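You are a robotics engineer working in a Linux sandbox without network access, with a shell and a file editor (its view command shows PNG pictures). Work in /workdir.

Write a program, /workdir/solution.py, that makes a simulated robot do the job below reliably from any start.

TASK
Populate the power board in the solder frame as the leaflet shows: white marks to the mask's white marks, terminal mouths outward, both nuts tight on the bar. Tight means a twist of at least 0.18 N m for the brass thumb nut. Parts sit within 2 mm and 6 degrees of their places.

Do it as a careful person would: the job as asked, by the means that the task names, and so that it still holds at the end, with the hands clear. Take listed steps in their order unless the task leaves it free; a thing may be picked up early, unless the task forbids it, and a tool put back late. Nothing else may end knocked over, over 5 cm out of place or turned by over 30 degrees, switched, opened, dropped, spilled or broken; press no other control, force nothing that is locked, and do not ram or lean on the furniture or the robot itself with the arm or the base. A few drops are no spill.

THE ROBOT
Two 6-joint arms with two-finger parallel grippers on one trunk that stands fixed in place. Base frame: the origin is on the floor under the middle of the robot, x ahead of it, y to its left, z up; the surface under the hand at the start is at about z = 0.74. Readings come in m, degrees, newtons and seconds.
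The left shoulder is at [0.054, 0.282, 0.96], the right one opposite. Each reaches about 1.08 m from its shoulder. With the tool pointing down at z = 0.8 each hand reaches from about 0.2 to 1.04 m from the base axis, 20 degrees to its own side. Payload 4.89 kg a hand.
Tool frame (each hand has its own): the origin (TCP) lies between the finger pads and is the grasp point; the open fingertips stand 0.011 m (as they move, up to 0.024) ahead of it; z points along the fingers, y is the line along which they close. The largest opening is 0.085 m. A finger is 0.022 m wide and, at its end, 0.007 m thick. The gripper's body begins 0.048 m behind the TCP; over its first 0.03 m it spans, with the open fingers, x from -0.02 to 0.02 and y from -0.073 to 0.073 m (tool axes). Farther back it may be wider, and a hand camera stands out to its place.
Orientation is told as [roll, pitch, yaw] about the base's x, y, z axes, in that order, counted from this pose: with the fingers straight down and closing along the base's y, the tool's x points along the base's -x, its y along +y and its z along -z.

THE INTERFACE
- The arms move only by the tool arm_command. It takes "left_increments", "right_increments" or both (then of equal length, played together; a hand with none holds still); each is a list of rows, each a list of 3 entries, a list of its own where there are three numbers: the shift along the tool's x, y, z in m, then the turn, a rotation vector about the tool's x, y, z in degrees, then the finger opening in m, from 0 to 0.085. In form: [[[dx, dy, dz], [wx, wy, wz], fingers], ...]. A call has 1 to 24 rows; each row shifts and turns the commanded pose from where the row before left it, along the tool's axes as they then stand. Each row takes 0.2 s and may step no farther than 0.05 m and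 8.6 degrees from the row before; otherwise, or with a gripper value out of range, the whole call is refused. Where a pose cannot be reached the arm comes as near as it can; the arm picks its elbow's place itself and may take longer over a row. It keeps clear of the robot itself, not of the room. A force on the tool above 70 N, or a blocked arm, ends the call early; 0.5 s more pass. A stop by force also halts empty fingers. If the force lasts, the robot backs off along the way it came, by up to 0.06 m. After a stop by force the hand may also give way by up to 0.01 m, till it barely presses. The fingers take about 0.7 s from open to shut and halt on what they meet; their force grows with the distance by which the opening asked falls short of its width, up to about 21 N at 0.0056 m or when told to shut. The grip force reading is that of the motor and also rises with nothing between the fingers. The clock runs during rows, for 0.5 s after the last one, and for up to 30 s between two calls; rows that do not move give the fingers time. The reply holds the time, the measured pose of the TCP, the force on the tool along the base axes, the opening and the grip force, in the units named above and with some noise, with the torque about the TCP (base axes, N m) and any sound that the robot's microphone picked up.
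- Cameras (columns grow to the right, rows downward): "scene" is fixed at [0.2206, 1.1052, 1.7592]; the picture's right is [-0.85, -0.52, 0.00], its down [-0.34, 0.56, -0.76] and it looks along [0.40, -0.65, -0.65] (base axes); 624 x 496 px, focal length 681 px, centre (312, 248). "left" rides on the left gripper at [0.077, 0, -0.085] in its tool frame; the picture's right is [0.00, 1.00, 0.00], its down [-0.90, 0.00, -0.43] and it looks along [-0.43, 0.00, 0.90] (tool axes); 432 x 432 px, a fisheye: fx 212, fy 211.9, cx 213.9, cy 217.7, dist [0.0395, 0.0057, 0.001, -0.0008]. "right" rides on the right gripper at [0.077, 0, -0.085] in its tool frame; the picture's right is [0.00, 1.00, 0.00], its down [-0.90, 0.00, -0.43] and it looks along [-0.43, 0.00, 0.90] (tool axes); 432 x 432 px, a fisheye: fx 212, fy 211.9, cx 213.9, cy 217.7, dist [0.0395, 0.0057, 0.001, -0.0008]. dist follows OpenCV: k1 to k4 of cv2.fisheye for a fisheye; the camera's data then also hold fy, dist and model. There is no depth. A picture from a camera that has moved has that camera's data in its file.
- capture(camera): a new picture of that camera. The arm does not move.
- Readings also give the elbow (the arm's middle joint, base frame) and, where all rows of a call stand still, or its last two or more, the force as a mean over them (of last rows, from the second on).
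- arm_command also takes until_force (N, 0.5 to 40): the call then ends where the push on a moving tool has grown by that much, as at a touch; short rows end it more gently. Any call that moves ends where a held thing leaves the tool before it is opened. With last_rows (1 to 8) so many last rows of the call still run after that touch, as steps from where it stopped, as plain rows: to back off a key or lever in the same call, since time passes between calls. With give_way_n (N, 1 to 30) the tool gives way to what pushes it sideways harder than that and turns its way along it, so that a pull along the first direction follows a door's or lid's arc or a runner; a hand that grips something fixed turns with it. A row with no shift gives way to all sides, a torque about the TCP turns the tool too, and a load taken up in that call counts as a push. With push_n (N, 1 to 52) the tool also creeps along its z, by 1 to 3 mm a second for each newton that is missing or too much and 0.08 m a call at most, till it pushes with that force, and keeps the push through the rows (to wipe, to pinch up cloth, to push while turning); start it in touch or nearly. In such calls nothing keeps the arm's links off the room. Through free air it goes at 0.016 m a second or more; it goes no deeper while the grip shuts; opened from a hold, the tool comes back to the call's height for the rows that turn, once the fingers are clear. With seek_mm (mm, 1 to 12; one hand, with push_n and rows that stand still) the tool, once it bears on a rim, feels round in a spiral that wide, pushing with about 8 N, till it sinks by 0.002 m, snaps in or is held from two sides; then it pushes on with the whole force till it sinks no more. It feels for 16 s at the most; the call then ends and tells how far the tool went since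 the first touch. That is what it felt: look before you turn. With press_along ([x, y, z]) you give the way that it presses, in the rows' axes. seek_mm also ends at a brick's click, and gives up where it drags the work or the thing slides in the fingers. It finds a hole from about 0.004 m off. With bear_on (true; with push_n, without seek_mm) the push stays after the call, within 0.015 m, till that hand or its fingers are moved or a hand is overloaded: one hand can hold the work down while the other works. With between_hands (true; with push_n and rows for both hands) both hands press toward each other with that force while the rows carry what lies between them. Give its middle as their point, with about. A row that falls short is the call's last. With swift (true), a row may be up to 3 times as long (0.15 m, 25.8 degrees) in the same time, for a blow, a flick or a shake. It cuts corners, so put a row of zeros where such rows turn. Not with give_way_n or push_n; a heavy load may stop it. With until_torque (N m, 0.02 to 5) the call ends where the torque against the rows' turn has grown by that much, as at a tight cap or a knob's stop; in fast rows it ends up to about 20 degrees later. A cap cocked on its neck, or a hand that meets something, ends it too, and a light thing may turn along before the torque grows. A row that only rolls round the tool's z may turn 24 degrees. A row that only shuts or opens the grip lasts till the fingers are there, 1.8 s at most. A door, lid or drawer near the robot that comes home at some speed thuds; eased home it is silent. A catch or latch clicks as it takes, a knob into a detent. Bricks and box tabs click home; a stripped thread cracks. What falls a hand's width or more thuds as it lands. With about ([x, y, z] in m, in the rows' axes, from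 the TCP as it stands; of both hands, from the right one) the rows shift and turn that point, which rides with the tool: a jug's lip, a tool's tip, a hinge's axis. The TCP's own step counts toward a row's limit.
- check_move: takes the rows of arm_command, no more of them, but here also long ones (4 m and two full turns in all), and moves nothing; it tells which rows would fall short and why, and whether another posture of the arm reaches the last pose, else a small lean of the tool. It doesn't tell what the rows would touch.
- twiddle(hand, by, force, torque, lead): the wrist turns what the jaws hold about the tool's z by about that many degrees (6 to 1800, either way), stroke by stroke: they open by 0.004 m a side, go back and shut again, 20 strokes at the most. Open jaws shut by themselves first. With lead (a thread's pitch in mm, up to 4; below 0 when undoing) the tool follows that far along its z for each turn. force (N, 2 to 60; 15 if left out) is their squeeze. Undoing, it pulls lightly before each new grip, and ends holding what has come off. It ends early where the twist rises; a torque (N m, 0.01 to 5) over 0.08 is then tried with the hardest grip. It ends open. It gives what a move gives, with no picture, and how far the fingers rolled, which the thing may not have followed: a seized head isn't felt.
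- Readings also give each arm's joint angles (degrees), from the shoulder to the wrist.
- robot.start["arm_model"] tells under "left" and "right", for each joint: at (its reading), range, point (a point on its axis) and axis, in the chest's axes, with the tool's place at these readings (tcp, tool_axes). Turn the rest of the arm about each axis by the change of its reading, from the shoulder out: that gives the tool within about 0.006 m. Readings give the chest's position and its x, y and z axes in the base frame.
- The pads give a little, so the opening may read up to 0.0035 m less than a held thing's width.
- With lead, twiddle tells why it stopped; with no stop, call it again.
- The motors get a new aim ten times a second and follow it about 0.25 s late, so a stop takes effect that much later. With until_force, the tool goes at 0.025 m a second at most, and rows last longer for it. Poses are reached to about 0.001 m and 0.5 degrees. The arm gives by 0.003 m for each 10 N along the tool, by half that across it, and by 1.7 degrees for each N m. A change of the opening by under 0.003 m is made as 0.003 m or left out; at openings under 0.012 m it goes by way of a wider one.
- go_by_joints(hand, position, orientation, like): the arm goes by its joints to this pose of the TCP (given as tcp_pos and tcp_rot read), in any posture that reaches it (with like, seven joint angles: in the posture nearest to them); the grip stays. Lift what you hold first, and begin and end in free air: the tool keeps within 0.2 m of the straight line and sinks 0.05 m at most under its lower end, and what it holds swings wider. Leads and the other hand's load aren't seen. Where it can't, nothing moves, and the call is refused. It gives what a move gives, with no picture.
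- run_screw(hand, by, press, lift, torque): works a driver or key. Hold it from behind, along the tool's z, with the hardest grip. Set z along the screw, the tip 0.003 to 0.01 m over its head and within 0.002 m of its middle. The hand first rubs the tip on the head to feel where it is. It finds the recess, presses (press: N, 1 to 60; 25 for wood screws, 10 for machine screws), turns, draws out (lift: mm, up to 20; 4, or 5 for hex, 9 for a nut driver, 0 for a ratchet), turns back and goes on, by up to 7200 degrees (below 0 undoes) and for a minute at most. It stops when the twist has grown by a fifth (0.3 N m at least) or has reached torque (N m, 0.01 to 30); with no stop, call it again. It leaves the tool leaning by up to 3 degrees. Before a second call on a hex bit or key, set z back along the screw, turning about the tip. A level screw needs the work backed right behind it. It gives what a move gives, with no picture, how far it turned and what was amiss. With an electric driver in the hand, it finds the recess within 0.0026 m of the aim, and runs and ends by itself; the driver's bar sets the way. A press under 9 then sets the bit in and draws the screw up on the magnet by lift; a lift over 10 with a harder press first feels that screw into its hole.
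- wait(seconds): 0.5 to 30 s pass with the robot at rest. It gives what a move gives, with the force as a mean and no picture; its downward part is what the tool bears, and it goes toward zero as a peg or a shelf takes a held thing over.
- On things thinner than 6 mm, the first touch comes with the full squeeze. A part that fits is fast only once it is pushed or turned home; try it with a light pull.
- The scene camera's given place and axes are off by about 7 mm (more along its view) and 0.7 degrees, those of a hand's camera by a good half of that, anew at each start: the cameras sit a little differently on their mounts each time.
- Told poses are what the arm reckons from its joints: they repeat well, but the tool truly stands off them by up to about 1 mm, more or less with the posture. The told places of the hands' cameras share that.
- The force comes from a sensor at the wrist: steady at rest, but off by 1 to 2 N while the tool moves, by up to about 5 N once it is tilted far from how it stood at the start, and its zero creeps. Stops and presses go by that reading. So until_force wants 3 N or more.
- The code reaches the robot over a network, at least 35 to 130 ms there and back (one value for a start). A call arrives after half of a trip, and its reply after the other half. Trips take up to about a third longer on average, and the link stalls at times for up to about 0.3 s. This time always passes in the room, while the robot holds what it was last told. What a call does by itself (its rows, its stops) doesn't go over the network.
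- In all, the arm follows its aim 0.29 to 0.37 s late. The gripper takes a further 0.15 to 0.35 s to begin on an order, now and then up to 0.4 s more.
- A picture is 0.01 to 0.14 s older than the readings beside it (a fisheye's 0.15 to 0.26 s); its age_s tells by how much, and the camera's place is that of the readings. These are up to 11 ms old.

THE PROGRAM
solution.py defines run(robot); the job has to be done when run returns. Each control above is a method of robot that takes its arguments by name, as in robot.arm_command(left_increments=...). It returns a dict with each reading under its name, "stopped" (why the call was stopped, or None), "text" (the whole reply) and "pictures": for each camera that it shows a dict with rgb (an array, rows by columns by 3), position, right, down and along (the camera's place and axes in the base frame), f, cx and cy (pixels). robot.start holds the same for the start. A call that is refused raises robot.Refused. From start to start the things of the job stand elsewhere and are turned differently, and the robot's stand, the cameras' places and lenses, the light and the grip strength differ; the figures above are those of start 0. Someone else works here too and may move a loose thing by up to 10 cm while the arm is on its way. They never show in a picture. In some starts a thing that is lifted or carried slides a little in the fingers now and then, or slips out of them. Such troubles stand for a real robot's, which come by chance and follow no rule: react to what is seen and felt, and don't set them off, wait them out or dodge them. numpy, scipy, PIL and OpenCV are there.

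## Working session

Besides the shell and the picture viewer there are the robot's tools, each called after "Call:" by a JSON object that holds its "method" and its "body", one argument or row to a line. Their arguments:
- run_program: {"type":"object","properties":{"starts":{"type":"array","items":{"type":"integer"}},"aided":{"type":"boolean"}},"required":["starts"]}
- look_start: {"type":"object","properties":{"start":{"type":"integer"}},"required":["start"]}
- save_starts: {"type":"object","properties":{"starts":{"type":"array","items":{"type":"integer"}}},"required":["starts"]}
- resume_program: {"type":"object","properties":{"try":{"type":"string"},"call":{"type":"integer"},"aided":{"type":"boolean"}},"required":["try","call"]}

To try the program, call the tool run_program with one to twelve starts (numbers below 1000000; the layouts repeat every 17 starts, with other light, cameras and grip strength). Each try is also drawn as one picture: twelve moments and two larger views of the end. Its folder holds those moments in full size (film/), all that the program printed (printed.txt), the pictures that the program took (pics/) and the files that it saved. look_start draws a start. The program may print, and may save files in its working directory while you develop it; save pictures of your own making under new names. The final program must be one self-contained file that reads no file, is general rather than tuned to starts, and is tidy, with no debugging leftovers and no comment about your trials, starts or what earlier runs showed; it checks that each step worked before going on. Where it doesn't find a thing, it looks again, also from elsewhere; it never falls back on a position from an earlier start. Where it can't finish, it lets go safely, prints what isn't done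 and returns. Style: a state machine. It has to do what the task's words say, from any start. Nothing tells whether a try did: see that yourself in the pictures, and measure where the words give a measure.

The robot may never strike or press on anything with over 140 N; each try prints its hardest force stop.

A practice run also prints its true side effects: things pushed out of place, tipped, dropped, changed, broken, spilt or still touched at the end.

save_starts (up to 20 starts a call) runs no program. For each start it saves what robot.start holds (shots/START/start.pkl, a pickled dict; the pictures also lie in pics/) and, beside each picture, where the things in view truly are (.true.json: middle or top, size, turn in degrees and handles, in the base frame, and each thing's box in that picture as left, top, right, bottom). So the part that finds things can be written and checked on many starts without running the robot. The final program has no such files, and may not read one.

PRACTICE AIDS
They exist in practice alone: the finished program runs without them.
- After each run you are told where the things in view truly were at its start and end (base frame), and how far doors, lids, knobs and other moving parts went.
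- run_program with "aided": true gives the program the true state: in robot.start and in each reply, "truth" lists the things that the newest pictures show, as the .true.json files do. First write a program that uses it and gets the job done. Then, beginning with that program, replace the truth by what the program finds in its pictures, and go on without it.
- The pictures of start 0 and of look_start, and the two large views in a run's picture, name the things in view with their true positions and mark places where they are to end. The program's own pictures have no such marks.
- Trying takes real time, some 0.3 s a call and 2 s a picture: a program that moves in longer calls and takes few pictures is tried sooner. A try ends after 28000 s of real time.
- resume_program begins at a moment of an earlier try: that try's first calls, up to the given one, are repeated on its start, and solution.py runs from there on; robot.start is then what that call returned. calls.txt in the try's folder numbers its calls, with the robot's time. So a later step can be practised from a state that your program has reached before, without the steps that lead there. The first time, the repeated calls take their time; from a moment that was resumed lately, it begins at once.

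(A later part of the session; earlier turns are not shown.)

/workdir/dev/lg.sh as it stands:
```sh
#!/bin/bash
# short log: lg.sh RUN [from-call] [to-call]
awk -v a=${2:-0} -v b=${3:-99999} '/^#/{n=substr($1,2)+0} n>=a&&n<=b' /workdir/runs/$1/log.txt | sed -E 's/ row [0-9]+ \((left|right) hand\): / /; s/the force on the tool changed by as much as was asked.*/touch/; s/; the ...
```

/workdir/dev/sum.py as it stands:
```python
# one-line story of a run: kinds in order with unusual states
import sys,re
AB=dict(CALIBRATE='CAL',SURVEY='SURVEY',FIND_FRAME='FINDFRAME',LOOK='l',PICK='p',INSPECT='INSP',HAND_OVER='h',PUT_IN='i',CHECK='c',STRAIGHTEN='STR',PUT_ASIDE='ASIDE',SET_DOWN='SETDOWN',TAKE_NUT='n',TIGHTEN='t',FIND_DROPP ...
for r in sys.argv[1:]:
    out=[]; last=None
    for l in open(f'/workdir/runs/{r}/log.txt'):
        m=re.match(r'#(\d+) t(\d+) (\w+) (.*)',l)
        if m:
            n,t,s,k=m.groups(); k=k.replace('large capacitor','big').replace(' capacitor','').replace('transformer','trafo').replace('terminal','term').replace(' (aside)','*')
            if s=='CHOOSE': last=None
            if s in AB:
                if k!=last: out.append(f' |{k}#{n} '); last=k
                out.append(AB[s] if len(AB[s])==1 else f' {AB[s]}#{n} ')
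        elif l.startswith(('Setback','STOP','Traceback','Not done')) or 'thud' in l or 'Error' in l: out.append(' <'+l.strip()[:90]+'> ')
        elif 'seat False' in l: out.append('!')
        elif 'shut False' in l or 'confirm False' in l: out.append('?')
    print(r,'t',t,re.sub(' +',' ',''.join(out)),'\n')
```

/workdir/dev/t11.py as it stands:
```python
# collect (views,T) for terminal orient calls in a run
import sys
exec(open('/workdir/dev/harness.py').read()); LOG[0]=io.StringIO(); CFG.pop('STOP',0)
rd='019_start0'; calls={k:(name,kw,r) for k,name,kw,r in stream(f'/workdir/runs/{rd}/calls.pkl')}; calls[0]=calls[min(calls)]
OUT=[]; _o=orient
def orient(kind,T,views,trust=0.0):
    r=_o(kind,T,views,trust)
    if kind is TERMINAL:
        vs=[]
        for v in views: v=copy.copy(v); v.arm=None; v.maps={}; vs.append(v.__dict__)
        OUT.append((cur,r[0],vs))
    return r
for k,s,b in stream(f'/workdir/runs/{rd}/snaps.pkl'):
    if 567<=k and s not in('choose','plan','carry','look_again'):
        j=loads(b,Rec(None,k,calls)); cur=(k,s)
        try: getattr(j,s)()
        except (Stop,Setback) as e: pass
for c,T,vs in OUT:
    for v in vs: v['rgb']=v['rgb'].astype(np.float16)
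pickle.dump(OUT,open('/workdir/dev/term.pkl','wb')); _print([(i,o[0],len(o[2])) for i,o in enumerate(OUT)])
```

Call:
{"method": "run_program", "body": {
  "starts": [100,101,102,103,104,106,107,108]
}}

```text
start 100: the program ran to its end; ended at 2320 s after 1159 calls; force stops 0; side effects: none; picture: runs/043_start100/film.png
truly, at the start (base frame, m): solder frame middle [0.88, 0.051, 0.769], turned -87.0 degrees; blue transformer middle [0.868, 0.386, 0.756], turned 7.0 degrees; large black capacitor middle [0.659, 0.24, 0.752], turned 123.0 degrees; large black capacitor middle [0.706, -0.149, 0.753], turned -74.0 degrees; upright copper choke middle [1.027, 0.097, 0.757], turned -114.0 degrees; red film capacitor middle [0.848, -0.467, 0.746], turned -5.0 degrees; red film capacitor middle [0.739, 0.495, 0.746], turned 80.0 degrees; purple capacitor middle [0.658, -0.337, 0.749], turned 106.0 degrees; purple capacitor middle [0.851, 0.423, 0.749], turned -25.0 degrees; black relay middle [0.728, 0.467, 0.754], turned -88.0 degrees; black relay middle [0.776, -0.131, 0.753], turned -62.0 degrees; grey terminal block middle [0.903, 0.514, 0.747], turned 170.0 degrees; grey terminal block middle [0.728, -0.291, 0.752], turned -133.0 degrees; bare power board middle [0.966, 0.356, 0.757], turned -98.0 degrees; brown placement mask middle [1.032, -0.267, 0.757], turned 42.0 degrees; blue hold-down bar middle [0.733, 0.058, 0.747], turned 89.0 degrees
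truly, at the end (base frame, m): solder frame middle [0.879, 0.05, 0.769], turned -87.0 degrees; blue transformer middle [0.875, 0.121, 0.762], turned -87.0 degrees; large black capacitor middle [0.918, 0.133, 0.766], turned 1.0 degrees; large black capacitor middle [0.919, 0.096, 0.766], turned 1.0 degrees; upright copper choke middle [0.923, 0.01, 0.763], turned -87.0 degrees; red film capacitor middle [0.925, -0.027, 0.759], turned 93.0 degrees; red film capacitor middle [0.877, 0.081, 0.759], turned -177.0 degrees; purple capacitor middle [0.88, 0.013, 0.762], turned 92.0 degrees; purple capacitor middle [0.882, -0.025, 0.762], turned 5.0 degrees; black relay middle [0.834, 0.075, 0.759], turned -87.0 degrees; black relay middle [0.835, 0.022, 0.759], turned -87.0 degrees; grey terminal block middle [0.838, -0.026, 0.759], turned -87.0 degrees; grey terminal block middle [0.831, 0.123, 0.759], turned -87.0 degrees; bare power board middle [0.879, 0.051, 0.765], turned -87.0 degrees; brown placement mask middle [0.878, 0.051, 0.77], turned -87.0 degrees; blue hold-down bar middle [0.834, 0.049, 0.78], turned 93.0 degrees
left [] setbacks 2 {'find_dropped': 2, 'put_aside': 3, 'look_again': 4, 'hand_over': 11, 'straighten': 1, 'inspect': 1} real 4458 cpu 447

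start 101: the program ran to its end; ended at 2136 s after 967 calls; force stops 0; side effects: none; picture: runs/043_start101/film.png
truly, at the start (base frame, m): solder frame middle [0.84, -0.027, 0.769], turned -93.0 degrees; blue transformer middle [0.823, 0.463, 0.756], turned -160.0 degrees; large black capacitor middle [0.813, 0.335, 0.752], turned -90.0 degrees; large black capacitor middle [0.747, -0.423, 0.753], turned 20.0 degrees; upright copper choke middle [0.688, -0.196, 0.765], turned -69.0 degrees; red film capacitor middle [0.669, -0.422, 0.746], turned 97.0 degrees; red film capacitor middle [0.731, 0.411, 0.746], turned -19.0 degrees; purple capacitor middle [0.973, -0.191, 0.749], turned 88.0 degrees; purple capacitor middle [0.71, 0.16, 0.749], turned -19.0 degrees; black relay middle [0.756, 0.5, 0.753], turned -47.0 degrees; black relay middle [0.617, -0.295, 0.753], turned 137.0 degrees; grey terminal block middle [0.633, -0.041, 0.747], turned 79.0 degrees; grey terminal block middle [0.778, -0.461, 0.747], turned 43.0 degrees; bare power board middle [1.012, 0.329, 0.757], turned 6.0 degrees; brown placement mask middle [0.94, -0.361, 0.757], turned 169.0 degrees; blue hold-down bar middle [0.69, -0.029, 0.747], turned 91.0 degrees
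truly, at the end (base frame, m): solder frame middle [0.839, -0.028, 0.769], turned -93.0 degrees; blue transformer middle [0.843, 0.042, 0.762], turned -93.0 degrees; large black capacitor middle [0.886, 0.05, 0.766], turned -2.0 degrees; large black capacitor middle [0.884, 0.013, 0.766], turned -1.0 degrees; upright copper choke middle [0.88, -0.073, 0.763], turned -93.0 degrees; red film capacitor middle [0.878, -0.11, 0.759], turned 87.0 degrees; red film capacitor middle [0.841, 0.002, 0.759], turned -3.0 degrees; purple capacitor middle [0.837, -0.066, 0.762], turned 88.0 degrees; purple capacitor middle [0.835, -0.104, 0.762], turned -2.0 degrees; black relay middle [0.797, 0.0, 0.759], turned -93.0 degrees; black relay middle [0.793, -0.052, 0.759], turned -93.0 degrees; grey terminal block middle [0.791, -0.1, 0.759], turned -93.0 degrees; grey terminal block middle [0.799, 0.049, 0.759], turned -93.0 degrees; bare power board middle [0.839, -0.028, 0.765], turned -93.0 degrees; brown placement mask middle [0.839, -0.028, 0.77], turned -93.0 degrees; blue hold-down bar middle [0.795, -0.025, 0.78], turned 87.0 degrees
left [] setbacks 2 {'find_dropped': 2, 'inspect': 5, 'hand_over': 10, 'set_down': 1, 'put_aside': 1, 'look_again': 2, 'straighten': 1} real 4013 cpu 419

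start 102: the program ran to its end; ended at 2186 s after 971 calls; force stops 0; side effects: none; picture: runs/043_start102/film.png
truly, at the start (base frame, m): solder frame middle [0.895, 0.1, 0.769], turned -90.0 degrees; blue transformer middle [0.774, 0.28, 0.756], turned 3.0 degrees; large black capacitor middle [1.028, 0.22, 0.753], turned -20.0 degrees; large black capacitor middle [0.854, -0.14, 0.755], turned 88.0 degrees; upright copper choke middle [0.686, -0.014, 0.757], turned 98.0 degrees; red film capacitor middle [0.688, -0.09, 0.746], turned 99.0 degrees; red film capacitor middle [0.689, 0.496, 0.746], turned -1.0 degrees; purple capacitor middle [1.006, 0.13, 0.749], turned -106.0 degrees; purple capacitor middle [0.713, 0.142, 0.749], turned 148.0 degrees; black relay middle [0.78, 0.521, 0.753], turned 84.0 degrees; black relay middle [0.673, -0.204, 0.753], turned -149.0 degrees; grey terminal block middle [0.693, 0.169, 0.747], turned 85.0 degrees; grey terminal block middle [0.716, -0.344, 0.747], turned 84.0 degrees; bare power board middle [0.962, 0.515, 0.757], turned -155.0 degrees; brown placement mask middle [0.94, -0.222, 0.757], turned -91.0 degrees; blue hold-down bar middle [0.752, 0.111, 0.747], turned -91.0 degrees
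truly, at the end (base frame, m): solder frame middle [0.895, 0.1, 0.769], turned -90.0 degrees; blue transformer middle [0.895, 0.17, 0.762], turned -90.0 degrees; large black capacitor middle [0.938, 0.18, 0.766], turned 0.0 degrees; large black capacitor middle [0.938, 0.143, 0.766], turned -1.0 degrees; upright copper choke middle [0.938, 0.057, 0.763], turned 90.0 degrees; red film capacitor middle [0.938, 0.02, 0.759], turned -90.0 degrees; red film capacitor middle [0.895, 0.13, 0.759], turned 0.0 degrees; purple capacitor middle [0.895, 0.062, 0.762], turned 89.0 degrees; purple capacitor middle [0.895, 0.024, 0.762], turned 0.0 degrees; black relay middle [0.85, 0.075, 0.759], turned -90.0 degrees; black relay middle [0.851, 0.126, 0.759], turned -90.0 degrees; grey terminal block middle [0.851, 0.025, 0.759], turned -90.0 degrees; grey terminal block middle [0.85, 0.175, 0.759], turned -90.0 degrees; bare power board middle [0.895, 0.1, 0.765], turned -90.0 degrees; brown placement mask middle [0.895, 0.1, 0.77], turned -90.0 degrees; blue hold-down bar middle [0.851, 0.1, 0.78], turned -90.0 degrees
left [] setbacks 1 {'put_aside': 4, 'find_dropped': 1, 'look_again': 5, 'hand_over': 8, 'straighten': 2, 'inspect': 1} real 3840 cpu 484

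start 103: the program ran to its end; ended at 2279 s after 1046 calls; force stops 0; side effects: none; picture: runs/043_start103/film.png
truly, at the start (base frame, m): solder frame middle [0.842, 0.17, 0.769], turned -85.0 degrees; blue transformer middle [0.644, 0.328, 0.756], turned 141.0 degrees; large black capacitor middle [0.606, 0.514, 0.753], turned 71.0 degrees; large black capacitor middle [0.662, 0.135, 0.753], turned 113.0 degrees; upright copper choke middle [0.619, -0.242, 0.757], turned 131.0 degrees; red film capacitor middle [0.613, -0.175, 0.746], turned -70.0 degrees; red film capacitor middle [0.66, 0.193, 0.746], turned 126.0 degrees; purple capacitor middle [0.805, -0.299, 0.749], turned 89.0 degrees; purple capacitor middle [0.801, 0.621, 0.749], turned -51.0 degrees; black relay middle [0.7, 0.347, 0.747], turned -42.0 degrees; black relay middle [0.648, 0.067, 0.753], turned -165.0 degrees; grey terminal block middle [0.631, 0.414, 0.747], turned 72.0 degrees; grey terminal block middle [0.69, -0.007, 0.747], turned 86.0 degrees; bare power board middle [0.939, 0.482, 0.757], turned -98.0 degrees; brown placement mask middle [0.905, -0.154, 0.757], turned -90.0 degrees; blue hold-down bar middle [0.714, 0.143, 0.747], turned -91.0 degrees
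truly, at the end (base frame, m): solder frame middle [0.842, 0.17, 0.769], turned -85.0 degrees; blue transformer middle [0.835, 0.24, 0.762], turned -85.0 degrees; large black capacitor middle [0.877, 0.253, 0.766], turned 6.0 degrees; large black capacitor middle [0.88, 0.217, 0.766], turned 5.0 degrees; upright copper choke middle [0.888, 0.131, 0.763], turned 95.0 degrees; red film capacitor middle [0.839, 0.2, 0.759], turned 5.0 degrees; red film capacitor middle [0.892, 0.094, 0.759], turned -85.0 degrees; purple capacitor middle [0.845, 0.132, 0.762], turned 94.0 degrees; purple capacitor middle [0.848, 0.094, 0.762], turned 5.0 degrees; black relay middle [0.795, 0.192, 0.759], turned -85.0 degrees; black relay middle [0.8, 0.14, 0.759], turned -85.0 degrees; grey terminal block middle [0.804, 0.091, 0.759], turned -84.0 degrees; grey terminal block middle [0.791, 0.241, 0.759], turned -85.0 degrees; bare power board middle [0.841, 0.169, 0.765], turned -85.0 degrees; brown placement mask middle [0.841, 0.17, 0.77], turned -85.0 degrees; blue hold-down bar middle [0.797, 0.166, 0.78], turned -85.0 degrees
left [] setbacks 0 {'hand_over': 14, 'straighten': 4, 'set_down': 3, 'put_aside': 4, 'look_again': 5, 'inspect': 3} real 3819 cpu 434

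start 104: the program ran to its end; ended at 2224 s after 966 calls; force stops 0; side effects: none; picture: runs/043_start104/film.png
truly, at the start (base frame, m): solder frame middle [0.87, 0.119, 0.769], turned -100.0 degrees; blue transformer middle [0.648, 0.249, 0.756], turned 162.0 degrees; large black capacitor middle [0.614, 0.321, 0.753], turned 115.0 degrees; large black capacitor middle [0.609, -0.155, 0.753], turned 120.0 degrees; upright copper choke middle [0.64, 0.07, 0.757], turned 54.0 degrees; red film capacitor middle [0.746, -0.053, 0.746], turned 78.0 degrees; red film capacitor middle [0.705, 0.053, 0.746], turned 106.0 degrees; purple capacitor middle [0.763, -0.302, 0.749], turned -119.0 degrees; purple capacitor middle [0.724, 0.259, 0.749], turned -63.0 degrees; black relay middle [0.78, 0.506, 0.753], turned 90.0 degrees; black relay middle [0.702, -0.383, 0.753], turned 170.0 degrees; grey terminal block middle [0.68, 0.518, 0.747], turned -23.0 degrees; grey terminal block middle [0.802, -0.209, 0.747], turned -80.0 degrees; bare power board middle [0.9, 0.469, 0.757], turned 93.0 degrees; brown placement mask middle [0.975, -0.286, 0.757], turned 117.0 degrees; blue hold-down bar middle [0.739, 0.117, 0.747], turned -91.0 degrees
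truly, at the end (base frame, m): solder frame middle [0.87, 0.119, 0.769], turned -100.0 degrees; blue transformer middle [0.882, 0.189, 0.762], turned -100.0 degrees; large black capacitor middle [0.927, 0.19, 0.766], turned -8.0 degrees; large black capacitor middle [0.92, 0.154, 0.766], turned -12.0 degrees; upright copper choke middle [0.904, 0.069, 0.763], turned 80.0 degrees; red film capacitor middle [0.897, 0.033, 0.759], turned 79.0 degrees; red film capacitor middle [0.875, 0.149, 0.759], turned 169.0 degrees; purple capacitor middle [0.863, 0.082, 0.762], turned 81.0 degrees; purple capacitor middle [0.855, 0.045, 0.762], turned -10.0 degrees; black relay middle [0.822, 0.102, 0.759], turned -100.0 degrees; black relay middle [0.831, 0.153, 0.759], turned -101.0 degrees; grey terminal block middle [0.84, 0.202, 0.759], turned -101.0 degrees; grey terminal block middle [0.813, 0.054, 0.759], turned -100.0 degrees; bare power board middle [0.87, 0.119, 0.765], turned -100.0 degrees; brown placement mask middle [0.87, 0.12, 0.77], turned -100.0 degrees; blue hold-down bar middle [0.826, 0.128, 0.78], turned -100.0 degrees
left [] setbacks 5 {'inspect': 1, 'find_dropped': 5, 'hand_over': 10, 'straighten': 2, 'put_aside': 2, 'look_again': 6} real 3724 cpu 531

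start 106: the program ran to its end; ended at 2609 s after 1202 calls; force stops 0; side effects: none; picture: runs/043_start106/film.png
truly, at the start (base frame, m): solder frame middle [0.895, 0.15, 0.769], turned -90.0 degrees; blue transformer middle [1.045, 0.265, 0.756], turned 60.0 degrees; large black capacitor middle [1.021, 0.341, 0.752], turned 162.0 degrees; large black capacitor middle [0.678, -0.159, 0.753], turned 24.0 degrees; upright copper choke middle [0.854, -0.178, 0.757], turned -78.0 degrees; red film capacitor middle [0.857, -0.064, 0.746], turned -127.0 degrees; red film capacitor middle [0.654, 0.375, 0.746], turned -160.0 degrees; purple capacitor middle [1.03, -0.005, 0.749], turned -6.0 degrees; purple capacitor middle [0.678, 0.097, 0.749], turned -52.0 degrees; black relay middle [0.698, 0.287, 0.753], turned 91.0 degrees; black relay middle [0.797, -0.224, 0.76], turned 158.0 degrees; grey terminal block middle [0.662, 0.441, 0.747], turned 17.0 degrees; grey terminal block middle [0.659, -0.071, 0.747], turned -41.0 degrees; bare power board middle [0.969, 0.483, 0.757], turned -74.0 degrees; brown placement mask middle [0.994, -0.165, 0.757], turned -118.0 degrees; blue hold-down bar middle [0.767, 0.177, 0.747], turned -90.0 degrees
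truly, at the end (base frame, m): solder frame middle [0.895, 0.15, 0.769], turned -90.0 degrees; blue transformer middle [0.895, 0.219, 0.762], turned -90.0 degrees; large black capacitor middle [0.937, 0.193, 0.766], turned 1.0 degrees; large black capacitor middle [0.937, 0.23, 0.766], turned 2.0 degrees; upright copper choke middle [0.938, 0.107, 0.763], turned -90.0 degrees; red film capacitor middle [0.938, 0.07, 0.759], turned 90.0 degrees; red film capacitor middle [0.895, 0.179, 0.759], turned 0.0 degrees; purple capacitor middle [0.895, 0.073, 0.762], turned -4.0 degrees; purple capacitor middle [0.895, 0.111, 0.762], turned 91.0 degrees; black relay middle [0.85, 0.123, 0.759], turned -90.0 degrees; black relay middle [0.85, 0.175, 0.759], turned -90.0 degrees; grey terminal block middle [0.851, 0.224, 0.759], turned -90.0 degrees; grey terminal block middle [0.851, 0.074, 0.759], turned -90.0 degrees; bare power board middle [0.895, 0.149, 0.765], turned -90.0 degrees; brown placement mask middle [0.895, 0.149, 0.77], turned -90.0 degrees; blue hold-down bar middle [0.851, 0.15, 0.78], turned -90.0 degrees
left [] setbacks 3 {'find_dropped': 3, 'look_again': 9, 'put_aside': 4, 'hand_over': 10, 'straighten': 2, 'inspect': 2} real 4469 cpu 583

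start 107: the program ran to its end; ended at 1969 s after 925 calls; force stops 0; side effects: none; picture: runs/043_start107/film.png
truly, at the start (base frame, m): solder frame middle [0.9, 0.058, 0.769], turned -97.0 degrees; blue transformer middle [0.829, 0.531, 0.756], turned 4.0 degrees; large black capacitor middle [0.731, 0.075, 0.753], turned -96.0 degrees; large black capacitor middle [0.684, -0.078, 0.753], turned -115.0 degrees; upright copper choke middle [1.034, -0.009, 0.757], turned 136.0 degrees; red film capacitor middle [0.736, -0.42, 0.746], turned -145.0 degrees; red film capacitor middle [0.678, 0.264, 0.746], turned 128.0 degrees; purple capacitor middle [0.673, -0.109, 0.749], turned 103.0 degrees; purple capacitor middle [0.66, 0.371, 0.749], turned 140.0 degrees; black relay middle [0.796, 0.471, 0.753], turned -25.0 degrees; black relay middle [0.678, -0.281, 0.753], turned 107.0 degrees; grey terminal block middle [0.711, 0.456, 0.752], turned -83.0 degrees; grey terminal block middle [0.804, -0.369, 0.747], turned 129.0 degrees; bare power board middle [0.93, 0.389, 0.757], turned -89.0 degrees; brown placement mask middle [0.944, -0.259, 0.757], turned -88.0 degrees; blue hold-down bar middle [0.769, 0.099, 0.747], turned -88.0 degrees
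truly, at the end (base frame, m): solder frame middle [0.9, 0.058, 0.769], turned -97.0 degrees; blue transformer middle [0.908, 0.127, 0.762], turned -97.0 degrees; large black capacitor middle [0.953, 0.132, 0.766], turned -5.0 degrees; large black capacitor middle [0.948, 0.095, 0.766], turned -8.0 degrees; upright copper choke middle [0.938, 0.009, 0.763], turned -97.0 degrees; red film capacitor middle [0.933, -0.027, 0.759], turned -97.0 degrees; red film capacitor middle [0.904, 0.087, 0.759], turned -8.0 degrees; purple capacitor middle [0.891, -0.018, 0.762], turned -9.0 degrees; purple capacitor middle [0.896, 0.02, 0.762], turned 81.0 degrees; black relay middle [0.86, 0.089, 0.759], turned -97.0 degrees; black relay middle [0.854, 0.037, 0.759], turned -97.0 degrees; grey terminal block middle [0.866, 0.138, 0.759], turned -97.0 degrees; grey terminal block middle [0.847, -0.011, 0.759], turned -97.0 degrees; bare power board middle [0.9, 0.057, 0.765], turned -97.0 degrees; brown placement mask middle [0.9, 0.058, 0.77], turned -97.0 degrees; blue hold-down bar middle [0.857, 0.063, 0.78], turned -97.0 degrees
left [] setbacks 1 {'put_aside': 3, 'look_again': 4, 'find_dropped': 1, 'hand_over': 8, 'straighten': 1, 'inspect': 1} real 3408 cpu 415

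start 108: the program ran to its end; ended at 2193 s after 977 calls; force stops 0; side effects: none; picture: runs/043_start108/film.png
truly, at the start (base frame, m): solder frame middle [0.86, 0.178, 0.769], turned 105.0 degrees; blue transformer middle [0.755, 0.589, 0.756], turned -126.0 degrees; large black capacitor middle [0.639, 0.607, 0.753], turned -52.0 degrees; large black capacitor middle [0.609, -0.006, 0.753], turned -167.0 degrees; upright copper choke middle [0.778, -0.011, 0.757], turned 23.0 degrees; red film capacitor middle [0.621, 0.098, 0.746], turned 74.0 degrees; red film capacitor middle [0.798, 0.467, 0.746], turned -89.0 degrees; purple capacitor middle [0.636, 0.043, 0.749], turned 113.0 degrees; purple capacitor middle [0.825, 0.409, 0.749], turned -35.0 degrees; black relay middle [0.629, 0.528, 0.753], turned 36.0 degrees; black relay middle [0.765, -0.277, 0.747], turned -152.0 degrees; grey terminal block middle [0.628, 0.39, 0.747], turned 157.0 degrees; grey terminal block middle [0.804, -0.169, 0.747], turned -89.0 degrees; bare power board middle [0.992, 0.493, 0.757], turned -172.0 degrees; brown placement mask middle [0.914, -0.13, 0.757], turned -87.0 degrees; blue hold-down bar middle [0.71, 0.15, 0.747], turned -90.0 degrees
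truly, at the end (base frame, m): solder frame middle [0.86, 0.178, 0.769], turned 105.0 degrees; blue transformer middle [0.878, 0.11, 0.762], turned 105.0 degrees; large black capacitor middle [0.829, 0.125, 0.766], turned -164.0 degrees; large black capacitor middle [0.839, 0.089, 0.766], turned -166.0 degrees; upright copper choke middle [0.807, 0.208, 0.763], turned -75.0 degrees; red film capacitor middle [0.797, 0.244, 0.759], turned 105.0 degrees; red film capacitor middle [0.867, 0.149, 0.759], turned 15.0 degrees; purple capacitor middle [0.849, 0.214, 0.762], turned -74.0 degrees; purple capacitor middle [0.839, 0.251, 0.762], turned -166.0 degrees; black relay middle [0.895, 0.214, 0.759], turned 105.0 degrees; black relay middle [0.908, 0.164, 0.759], turned 105.0 degrees; grey terminal block middle [0.882, 0.261, 0.759], turned 105.0 degrees; grey terminal block middle [0.921, 0.116, 0.759], turned 105.0 degrees; bare power board middle [0.86, 0.178, 0.765], turned 105.0 degrees; brown placement mask middle [0.859, 0.178, 0.77], turned 105.0 degrees; blue hold-down bar middle [0.902, 0.189, 0.78], turned -75.0 degrees
left [] setbacks 0 {'put_aside': 3, 'look_again': 3, 'hand_over': 10, 'straighten': 2, 'set_down': 1} real 3980 cpu 363
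```

```bash
cd /workdir; python3 dev/sum.py 043_start100 043_start101 043_start102 043_start103 043_start104 043_start106 043_start107 043_start108; grep -h "nut holds" runs/043_*/log.txt; ls runs/043_start100; cat runs/043_start100/printed.txt
```

```text
043_start100 t 2316  |board#0 CAL#0 |board#51 lpic |mask#71 lp <Setback in state lift: the mask slipped out> DROPPED#84 |mask#91 lp ASIDE#104 lpic |choke#131 lp ASIDE#148 lpic |big#177 lphic |big#219 lphic |film#261 lphic |film#307 lp ASIDE#324 lphic |trafo#373 lphic |purple#409 lphic STR#452 c |purple#467 lphic |term#513 l |term#522 lphic |term#565 lph <Setback in state hand_over: the terminal slipped out> DROPPED#581 lphic |relay#638 lp INSP#654 hic |relay#685 lpic |bar#722 lpic |nut#745 lpintttttttttttttc |nut#1007 lpinttttttc |nut#1158 FINISH#1158  

043_start101 t 2133  |board#0 CAL#0 |board#52 lpi <Setback in state put_in: the board slipped out> DROPPED#66 |board#73 lpic |mask#94 lpic |choke#117 lp INSP#144 i INSP#154 ic |big#171 lphic |big#215 lphic |film#256 lphic |film#300 lphic |trafo#343 lpic |purple#367 lphi! INSP#405 i! INSP#420 SETDOWN#428 ASIDE#428 lphic |purple#492 lph <Setback in state hand_over: the purple capacitor slipped out> DROPPED#514 lphic STR#565 c |term#585 lphic |term#626 lphic |relay#668 lpic |relay#693 lpi! INSP#717 ic |bar#743 lpic |nut#765 lpinttttc |nut#879 lpinttc |nut#966 FINISH#966  

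043_start102 t 2182  |board#0 CAL#0 |board#51 lpic |mask#72 l |big*#79 lp ASIDE#94 |mask#100 lpic |choke#122 lpiic |big#149 lp <Setback in state lift: the large capacitor slipped out> DROPPED#164 lphic |big#222 lp ASIDE#237 lphic STR#290 c |film#302 lphic |film#347 lp ASIDE#363 lphic |trafo#408 lpic |purple#431 lp ASIDE#454 lphiclpic STR#547 c |purple#561 lphic |term#602 lphic |term#645 lphic |relay#688 lpic |relay#718 lpi! INSP#742 ic |bar#766 lpic |nut#789 lpinttc |nut#873 lpintttc |nut#970 FINISH#970  

043_start103 t 2275  |board#0 CAL#0 |board#51 lpic |mask#71 lpic |choke#93 lpiic |big#124 lphic STR#167 c |big#179 lp SETDOWN#198 ASIDE#198 lphic STR#255 c |film#267 lphic |film#306 lphic |trafo#351 lpic |purple#373 lphic STR#416 c |purple#428 lphiclph? INSP#509 h SETDOWN#524 ASIDE#524 lphic STR#584 c |term#596 lphic |term#639 lphiic |relay#685 lp ASIDE#702 lph? INSP#735 SETDOWN#744 ASIDE#744 lph INSP#776 hic |relay#806 lpic |bar#838 lpic |nut#859 lpinttc |nut#945 lpintttc |nut#1045 FINISH#1045  

043_start104 t 2220  |board#0 CAL#0 |board#51 lpi INSP#68 ic |mask#76 lpi <Setback in state put_in: the mask slipped out> DROPPED#91 |mask#99 lpic |choke#119 lpic |big#150 lphic |big#195 lphic STR#237 c |film#249 lp ASIDE#265 lphic |film#307 lph <Setback in state hand_over: the film capacitor slipped out> DROPPED#324 lphic |trafo#382 lpic |purple#404 lp <Setback in state lift: the purple capacitor slipped out> DROPPED#419 lp <Setback in state lift: the purple capacitor slipped out> DROPPED#445 lphic STR#498 c |purple#518 lp ASIDE#534 lp <Setback in state lift: the purple capacitor slipped out> DROPPED#555 lphhic |term#631 lphic |term#674 lphic |relay#717 lpic |relay#740 lpic |bar#774 lpic |nut#794 lpinttc |nut#881 lpinttc |nut#965 FINISH#965  

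043_start106 t 2604  |board#0 CAL#0 |board#51 lpic |mask#71 l |mask#78 lpic |choke#99 lpic |big#124 lp <Setback in state lift: the large capacitor slipped out> DROPPED#138 l |relay*#153 l |big#169 llp ASIDE#204 lphic STR#267 c |big#279 lphic STR#338 c |film#350 lphic |film#395 lp ASIDE#410 lphi! INSP#454 ic |trafo#478 lp ASIDE#493 lp <Setback in state lift: the transformer slipped out> DROPPED#513 lphic |purple#566 lphiclpic |purple#654 l |purple#667 lp ASIDE#691 lphic |term#745 lphic |term#797 lphic |relay#840 lp INSP#874 <Setback in state inspect: the relay slipped out> DROPPED#876 lphic |relay#930 lpic |bar#964 lpic |nut#987 lpinttttc |nut#1101 lpintttc |nut#1201 FINISH#1201  

043_start107 t 1965  |board#0 CAL#0 |board#51 lpic |mask#71 lpic |choke#93 lp ASIDE#109 lpic |big#146 lp <Setback in state lift: the large capacitor slipped out> DROPPED#161 lp ASIDE#184 lphic |big#239 lphic |film#281 lp ASIDE#297 lphic |film#347 lphic |trafo#393 lpic |purple#415 lphic |purple#463 lphic STR#505 c |term#517 lphic |term#562 lphic |relay#606 lpic |relay#635 lpic |bar#668 lpic |nut#688 lpinttc |nut#774 lp INSP#790 inttttttc |nut#924 FINISH#924  

043_start108 t 2188  |board#0 CAL#0 |board#51 lpic |mask#72 lp ASIDE#86 lpic |choke#114 lpic |big#144 lphic STR#194 c |big#208 lphic |film#262 lphic |film#306 lp ASIDE#321 lphic |trafo#373 lpic |purple#396 lphic STR#454 c |purple#466 lphic |term#513 lphic |term#556 lph SETDOWN#588 ASIDE#588 lphic |relay#637 lphic |relay#675 lpic |bar#707 lpic |nut#728 lpintttc |nut#893 lpinttc |nut#976 FINISH#976  

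The nut holds a twist of 0.28 N m after 9.1 turns.
The nut holds a twist of 0.26 N m after 9.1 turns.
The nut holds a twist of 0.27 N m after 7.2 turns.
The nut holds a twist of 0.28 N m after 6.9 turns.
The nut holds a twist of 0.40 N m after 6.1 turns.
The nut holds a twist of 0.45 N m after 6.1 turns.
The nut holds a twist of 0.28 N m after 6.8 turns.
The nut holds a twist of 0.29 N m after 6.4 turns.
The nut holds a twist of 0.27 N m after 6.1 turns.
The nut holds a twist of 0.27 N m after 6.7 turns.
The nut holds a twist of 0.46 N m after 6.2 turns.
The nut holds a twist of 0.44 N m after 6.1 turns.
The nut holds a twist of 0.49 N m after 6.1 turns.
The nut holds a twist of 0.46 N m after 6.1 turns.
The nut holds a twist of 0.38 N m after 6.1 turns.
The nut holds a twist of 0.35 N m after 5.9 turns.
calls.pkl
calls.txt
film
film.png
log.txt
pics
printed.txt
snaps.pkl
solution.py
left [] setbacks 2 {'find_dropped': 2, 'put_aside': 3, 'look_again': 4, 'hand_over': 11, 'straighten': 1, 'inspect': 1} real 4458 cpu 447
```

View /workdir/runs/043_start104/film.png

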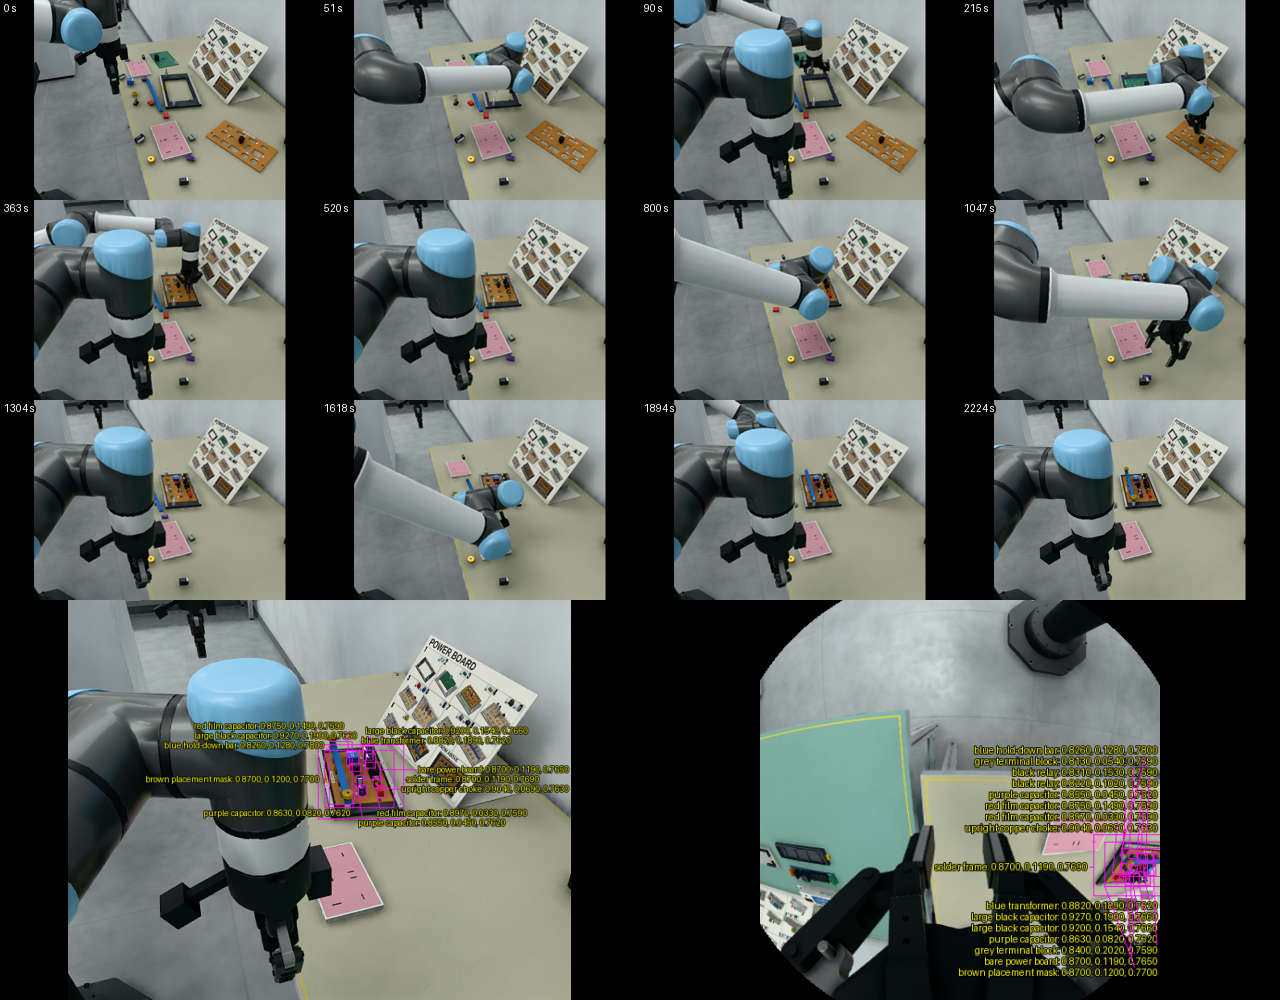

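```bash
cd /workdir; cat /tmp/t11.py; for r in runs/03[0-9]_* runs/04*; do echo -n "$(basename $r):$(grep -c 'slipped out' $r/log.txt)/$(grep -c INJECTED $r/log.txt)/$(grep -c 'shut True' $r/log.txt) "; done; echo; grep -n "twists\|nut holds" runs/043_start100/log.txt | cut -c1-150
```

```text
exec(open('/workdir/dev/harness.py').read()); LOG[0]=io.StringIO()
import glob,re
for lp in sorted(glob.glob('/workdir/runs/0*/log.txt')):
    L=open(lp).read().split('\n'); rd=lp.split('/')[-2]
    for i,l in enumerate(L):
        if 'slipped out' in l and 'Setback' in l and 'INJECTED' not in L[i-1]:
            m=re.match(r'#(\d+)',L[i+1]); 
            if not m: _print(rd,l); continue
            n=int(m.group(1)); calls={k:(name,kw,r) for k,name,kw,r in stream(f'/workdir/runs/{rd}/calls.pkl') if n-12<k<n+9}
            name,kw,r=calls[n]; side=[k[:-11] for k in kw if k.endswith('_increments')][0]
            T=tool_pose(r[side+'_tcp_pos'],r[side+'_tcp_rot'])
            grips=[(k,c[2][side+'_finger_gap'],c[2][side+'_grip_force'],c[2]['clock']) for k,c in calls.items() if k<=n and side+'_finger_gap' in c[2]]
            t0=[g for g in grips if g[2]>10]
            tr=[]
            for x in L[i+1:i+80]:
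                if 'TRUE now' in x: tr.append(x[13:])
                if re.match(r'#\d+ t\d+ (LOOK|CHOOSE|SURVEY)',x): break
            _print(rd,l[17:],'#',n,mm(T[:3,3]).round(),'z',T[:3,2].round(2),'y',T[:3,1].round(2),'gap',r[side+'_finger_gap'],'F',t0 and t0[-1][1:3],'held %.1fs'%(r['clock']-t0[0][3]) if t0 else '',(r['stopped'] or '')[11:17],'\n       ',tr)
030_start7:0/0/0 031_start11:0/0/0 032_start4:0/0/0 033_start16:0/0/0 034_start12:0/0/27 034_start13:0/0/27 034_start14:0/0/31 034_start15:0/0/32 034_start16:0/0/27 034_start9:0/0/29 035_start18:8/7/38 035_start19:5/4/24 035_start22:2/2/12 035_start23:5/4/42 035_start25:6/5/33 035_start27:8/8/44 036_start28:3/3/8 036_start29:3/3/8 036_start30:2/2/4 036_start31:1/1/6 036_start32:2/2/9 036_start34:3/3/9 037_start35:0/0/1 037_start36:2/2/5 037_start38:1/1/1 037_start39:0/0/1 038_start36:1/1/5 038_start38:1/1/1 038_start40:1/1/1 038_start41:2/2/4 038_start42:3/2/5 038_start43:3/2/5 039_start36:0/0/3 040_start38:0/0/1 041_start51:1/0/11 041_start53:2/1/32 041_start55:2/1/40 041_start56:1/1/30 041_start58:1/1/31 041_start62:4/1/36 042_start62:2/0/11 043_start100:2/0/33 043_start101:2/0/30 043_start102:1/0/33 043_start103:0/0/36 043_start104:5/0/34 043_start106:3/0/37 043_start107:1/0/30 043_start108:0/0/32 
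657:    twists [0.   0.02 0.02 0.03 0.   0.01 0.03 0.03 0.02 0.02 0.  ] idle 0.00 0.02
667:    twists [0.   0.15 0.1  0.01 0.21 0.19 0.15 0.07 0.14 0.22 0.  ] idle 0.02 0.00
671:    twists [0.   0.1  0.02 0.18 0.21 0.17 0.07 0.01 0.21 0.18 0.  ] idle 0.03 0.01
675:    twists [0.   0.13 0.11 0.14 0.17 0.16 0.11 0.03 0.17 0.19 0.  ] idle 0.01 0.02
679:    twists [0.   0.1  0.12 0.21 0.22 0.18 0.1  0.03 0.19 0.17 0.  ] idle 0.00 0.03
683:    twists [0.   0.12 0.1  0.13 0.19 0.16 0.12 0.03 0.19 0.17 0.  ] idle 0.02 0.00
687:    twists [0.   0.14 0.09 0.04 0.21 0.18 0.16 0.11 0.15 0.2  0.  ] idle 0.01 -0.00
691:    twists [0.   0.16 0.15 0.03 0.24 0.21 0.14 0.1  0.12 0.24 0.  ] idle -0.01 0.00
695:    twists [0.   0.19 0.11 0.06 0.17 0.2  0.15 0.08 0.03 0.24 0.  ] idle 0.01 0.02
699:    twists [0.   0.22 0.16 0.07 0.15 0.23 0.16 0.11 0.02 0.24 0.  ] idle -0.00 0.01
703:    twists [ 0.    0.24  0.18  0.09  0.13  0.25  0.2   0.13 -0.    0.21  0.  ] idle -0.00 -0.01
707:    twists [0.   0.23 0.16 0.09 0.08 0.25 0.2  0.08 0.05 0.18 0.  ] idle -0.00 0.01
711:    twists [0.   0.24 0.18 0.11 0.04 0.28 0.21 0.15 0.12 0.16 0.  ] idle -0.00 -0.02
712:The nut holds a twist of 0.28 N m after 9.1 turns.
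742:    twists [0.   0.02 0.04 0.02 0.03 0.02 0.03 0.03 0.02 0.03 0.  ] idle 0.00 -0.00
751:    twists [0.   0.13 0.15 0.11 0.07 0.13 0.2  0.17 0.14 0.12 0.  ] idle -0.00 0.01
755:    twists [0.   0.03 0.22 0.18 0.15 0.09 0.13 0.22 0.16 0.14 0.  ] idle -0.00 -0.00
758:    twists [0.   0.11 0.06 0.25 0.19 0.13 0.06 0.17 0.17 0.13 0.  ] idle 0.00 -0.00
761:    twists [0.   0.15 0.04 0.24 0.22 0.16 0.09 0.08 0.25 0.18 0.  ] idle -0.01 0.00
765:    twists [0.   0.15 0.08 0.15 0.2  0.19 0.12 0.04 0.26 0.21 0.  ] idle 0.01 0.00
766:The nut holds a twist of 0.26 N m after 9.1 turns.
```

```bash
cd /workdir; sed -i "s#glob.glob('/workdir/runs/0\*/log.txt')#glob.glob('/workdir/runs/'+(sys.argv[1] if len(sys.argv)>1 else '0')+'*/log.txt')#" /tmp/t11.py; python3 /tmp/t11.py 043 | grep -v '^ *\[\]'
```

```text
043_start100 lift: the mask slipped out # 84 [1026. -267.  851.] z [ 0.33  0.07 -0.94] y [-0.2   0.98  0.  ] gap 0.0 F (0.0, 16.9) held 1.5s row 5  
043_start100 hand_over: the terminal slipped out # 581 [720.  23. 836.] z [ 0.   -0.71 -0.71] y [ 1.   -0.    0.01] gap 0.0208 F []  row 24 
043_start101 put_in: the board slipped out # 66 [885. -24. 855.] z [-0.01 -0.34 -0.94] y [ 1.   -0.04  0.  ] gap 0.0 F (0.0, 16.3) held 6.1s row 15 
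043_start101 hand_over: the purple capacitor slipped out # 514 [690. 103. 840.] z [ 0.2  -0.19 -0.96] y [-0.51  0.81 -0.27] gap 0.0157 F []  row 6  
043_start102 lift: the large capacitor slipped out # 164 [700.  31. 839.] z [ 0.01  0.27 -0.96] y [-1.    0.03 -0.  ] gap 0.0209 F []  row 7  
043_start104 put_in: the mask slipped out # 91 [ 947. -186.  872.] z [ 0.17 -0.15 -0.97] y [ 0.5   0.87 -0.05] gap 0.0 F (0.0, 20.2) held 4.5s row 5  
043_start104 hand_over: the film capacitor slipped out # 324 [727. -63. 844.] z [-0.06  0.54 -0.84] y [-0.93  0.27  0.24] gap 0.024 F []  row 9  
043_start104 lift: the purple capacitor slipped out # 419 [ 775. -308.  838.] z [-0.01  0.   -1.  ] y [ 0.49  0.87 -0.  ] gap 0.0155 F []  row 7  
043_start104 lift: the purple capacitor slipped out # 445 [ 719. -365.  838.] z [ 0. -0. -1.] y [-0.92  0.38 -0.  ] gap 0.0285 F []  row 7  
043_start104 lift: the purple capacitor slipped out # 555 [724. -60. 838.] z [-0.01  0.   -1.  ] y [0.06 1.   0.  ] gap 0.0152 F []  row 6  
043_start106 lift: the large capacitor slipped out # 138 [1013.  334.  836.] z [ 0.25 -0.08 -0.96] y [-0.91  0.33 -0.26] gap 0.022 F (0.0248, 10.3) held 1.5s row 5  
043_start106 lift: the transformer slipped out # 513 [769. -10. 852.] z [ 0.01 -0.02 -1.  ] y [-0.01 -1.    0.02] gap 0.0301 F (0.0329, 11.7) held 1.5s row 6  
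043_start106 inspect: the relay slipped out # 876 [ 770. -112.  850.] z [-0.09  0.42 -0.9 ] y [ 0.99  0.14 -0.03] gap 0.0 F (0.0, 31.8) held 29.4s row 10 
043_start107 lift: the large capacitor slipped out # 161 [658. -65. 835.] z [ 0.64 -0.3  -0.7 ] y [ 0.42  0.91 -0.  ] gap 0.0218 F (0.025, 11.2) held 1.6s row 5  
```

```bash
cd /workdir; sh dev/lg.sh 043_start104 404 600 | cut -c1-175
```

```text
#404 t970 LOOK purple
 fit_large foam 4 0.89 [-1.1 0.3 -0.2] yaw -0.07
 identify purple [762. -304.] purple@[761. -301. 749.] z[-0.87 0.5 0.] x[-0.5 -0.87 -0.] m1.72 s0.5
 plan right tilt 1 w [18.] merit [0.86] spot None
#413 t990 PICK purple
 confirm True [0.1 0.5 0.]
 feel short 0.2
 shut True gap 18.0 width 18.0 F [-0.3 -0.2 0.9]
 #419 right {} F[0.0, -0.2, -0.1] the held thing left the tool
Setback in state lift: the purple slipped out
#419 t1006 FIND_DROPPED purple
 identify purple [718. -368.] purple@[719. -369. 749.] z[0.93 -0.37 0.] x[0.37 0.93 0.05] m1.74 s0.4
#426 t1022 LOOK purple
 identify purple [718. -368.] purple@[719. -370. 749.] z[0.92 -0.39 -0.] x[0.38 0.91 0.14] m1.60 s0.4
 identify black [700. -386.] relay@[702. -383. 756.] z[-0. -0. 1.] x[-0.98 0.2 -0.] m1.62 s0.9
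 plan right tilt 0 w [31.5] merit [1.26] spot [750. -60. 749.]
#439 t1058 PICK purple
 confirm True [0.2 -0.4 0.1]
 feel short -0.4
 shut True gap 32.5 width 31.5 F [0.6 -0.4 0.2]
 #445 right {} F[-0.6, 0.0, 0.2] the held thing left the tool
Setback in state lift: the purple slipped out
#445 t1072 FIND_DROPPED purple
 identify purple [758. -384.] purple@[760. -386. 749.] z[0.88 -0.48 -0.] x[0.48 0.88 -0.02] m1.73 s0.5
 identify black [872. -530.] relay@[854. -548. 752.] z[0.45 0.78 0.44] x[-0.89 0.44 0.14] m0.97 s0.1
 identify black [604. -200.] relay@[595. -193. 755.] z[0.59 0.7 0.41] x[0.56 -0.72 0.41] m0.95 s0.1
#452 t1088 LOOK purple
 identify purple [758. -384.] purple@[760. -386. 749.] z[0.87 -0.5 0.] x[0.5 0.87 -0.02] m1.81 s0.4
 plan right tilt 1 w [18.] merit [0.86] spot None
#464 t1117 PICK purple
 confirm True [0.1 -0.1 -0.1]
 feel short -0.1
 shut True gap 18.0 width 18.0 F [-0.8 -0.6 0.4]
 fit_grip right 1 share 0.94 move [-0.1 0. -0.1] [0. -0.1 -0.] gap 18.0
#472 t1134 HAND_OVER purple
 fit_grip right 2 share 0.88 move [-0.1 0. -0.] [-9. 0. 0.] off [0.1 0.8 0.1] gap 18.0
 feel short 0.4 3.5
 shut True gap 18.0 width 18.0 F [2.3 -4.9 -2.6]
 fit_grip left 2 share 0.84 move [-0.1 0. -0.1] [0. -0. -5.] off [0.2 0.1 -0.2] gap 18.0
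#486 t1159 PUT_IN purple
 fit_grip left 1 share 0.88 move [0. 0.2 -0.6] [-0. 2.2 14.] gap 18.0
 fit_large mask 1 0.96 [-0. -0.1 1.] yaw -0.03
 feel short 2.8
 seat True off [-0.1 0.2 1.3] F [-1.4 0.3 4.3] tilt 2
#492 t1173 CHECK purple
 fit_large mask 3 0.80 [-0. 0. 0.5] yaw 0.00
 sits 3 0.4mm 3.0deg [-0.1 0.4 -3.] [0.2 0.4 1.] s0.62
#498 t1182 STRAIGHTEN purple
 feel short -0.5
 shut True gap 18.0 width 18.0 F [-0.4 -0.1 1.4]
#504 t1195 CHECK purple
 fit_large mask 3 0.75 [-0. 0.2 0.7] yaw -0.04
 sits 3 0.6mm 2.2deg [-0.4 -0.7 2.] [0.6 0.1 0.5] s0.57
Step 6: the purple is in its place.
#510 t1204 REVIEW purple
 fit_large mask 4 0.84 [0.2 -0.2 0.6] yaw 0.07
 fit_large mask 4 0.84 [0. 0. 0.6] yaw 0.00
 sits 4 0.2mm 180.0deg [-34.5 176.7 -0.7] [0.1 -0.2 0.1] s0.01
 fit_large mask 4 0.84 [0. 0. 0.6] yaw 0.00
 sits 4 0.4mm 1.0deg [-0.2 0.9 -0.3] [-0.2 0.3 -0.] s0.78
 fit_large mask 4 0.84 [-0. -0. 0.6] yaw -0.00
 sits 4 0.8mm 1.7deg [0.2 0.5 -1.6] [0.8 0.3 -0.2] s0.47
 fit_large mask 4 0.84 [0. 0. 0.6] yaw 0.00
 sits 4 0.3mm 1.7deg [-0.7 -1.4 -0.7] [-0.2 0.2 0.5] s0.92
 fit_large mask 4 0.84 [0. -0. 0.6] yaw 0.00
 sits 4 0.5mm 1.1deg [-0.4 1. 0.1] [0.3 -0.3 0.8] s0.80
 fit_large mask 4 0.85 [-0. 0. 0.6] yaw -0.00
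 sits 4 0.2mm 1.6deg [-0.3 1.1 -1.] [0.2 -0. 0.8] s0.71
 fit_large mask 4 0.84 [-0. 0. 0.6] yaw -0.00
 sits 4 0.4mm 1.7deg [-1.1 -1.1 -0.6] [-0.3 -0.2 -0.] s9.00
#518 t1216 LOOK purple
 identify purple [724. 258.] purple@[726. 261. 749.] z[0.89 0.46 -0.] x[0.46 -0.89 0.07] m1.67 s0.9
 plan left tilt 1 w [31.5] merit [1.26] spot [740. -60. 749.2]
#526 t1234 PICK purple
 confirm True [-0.2 -0.1 0.]
 feel short 0.2
 shut True gap 32.5 width 31.5 F [0.1 -0.6 0.2]
 fit_grip left 1 share 0.60 move [0. -0. -0.] [0. -0. -0.] gap 32.5
#534 t1256 PUT_ASIDE purple
 fit_grip left 1 share 0.61 move [0. -0. -0.] [0. -0. -0.] gap 32.5
 feel short 1.7 3.0
#540 t1268 LOOK purple
 identify purple [740. -62.] purple@[740. -60. 749.] z[1. -0.05 -0.] x[-0.05 -0.98 0.19] m1.73 s0.8
 plan right tilt 1 w [18.] merit [0.86] spot None
#549 t1304 PICK purple
 confirm True [0.1 -1.1 -0.2]
 feel short -0.4
 shut True gap 18.0 width 18.0 F [0.3 -0.2 1.3]
 #555 right {} F[-0.7, -0.8, 1.0] the held thing left the tool
Setback in state lift: the purple slipped out
#555 t1316 FIND_DROPPED purple
 identify purple [738. -64.] purple@[739. -64. 754.] z[-0. -0. -1.] x[-0.32 -0.95 0.] m1.90 s0.2
 identify black [782. -212.] terminal@[799. -206. 752.] z[0.12 -0.99 -0.06] x[0.99 0.12 -0.07] m1.07 s0.1
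#562 t1332 LOOK purple
 fit_large foam 4 0.91 [-0.7 -0.1 -0.5] yaw -0.04
 identify purple [738. -66.] purple@[739. -64. 754.] z[0. 0. -1.] x[-0.33 -0.94 -0.] m1.86 s0.4
 plan right tilt 45 w [18.] merit [1.34] spot None
#578 t1380 PICK purple
 confirm True [0.2 0.1 0.1]
 feel short -0.3
 shut True gap 18.0 width 18.0 F [-0.1 1.4 2.4]
 fit_grip right 1 share 1.00 move [0.8 0.1 -1.] [0.7 -4. 0.7] gap 18.0
#586 t1399 HAND_OVER purple
 fit_grip right 2 share 0.89 move [0.1 0. 0.1] [39.5 0. 45.2] off [-0.5 0.7 -0.8] gap 18.0
#595 t1423 HAND_OVER purple
 fit_grip right 2 share 0.89 move [0. 0. 0.] [2. -0. 2.3] off [-0.4 0.6 -0.8] gap 18.0
 feel short -0.3 3.5
 shut True gap 18.5 width 18.0 F [1.9 -1.5 -4.]
 fit_grip left 2 share 0.76 move [-0.6 -0.3 -0.3] [16.7 -0.6 61.7] off [0.3 0.1 -0.] gap 18.5
```

```bash
cd /workdir; ls runs | grep -E "start(3|20|37|54)$"; ls shots | head -40; for r in $(ls -d runs/*start3 runs/*start20 runs/*start37 runs/*start54 2>/dev/null); do echo $r; ls $r; head -c 600 $r/printed.txt; done
```

```text
0
1
10
11
12
13
14
15
16
2
4
5
6
7
8
9
```

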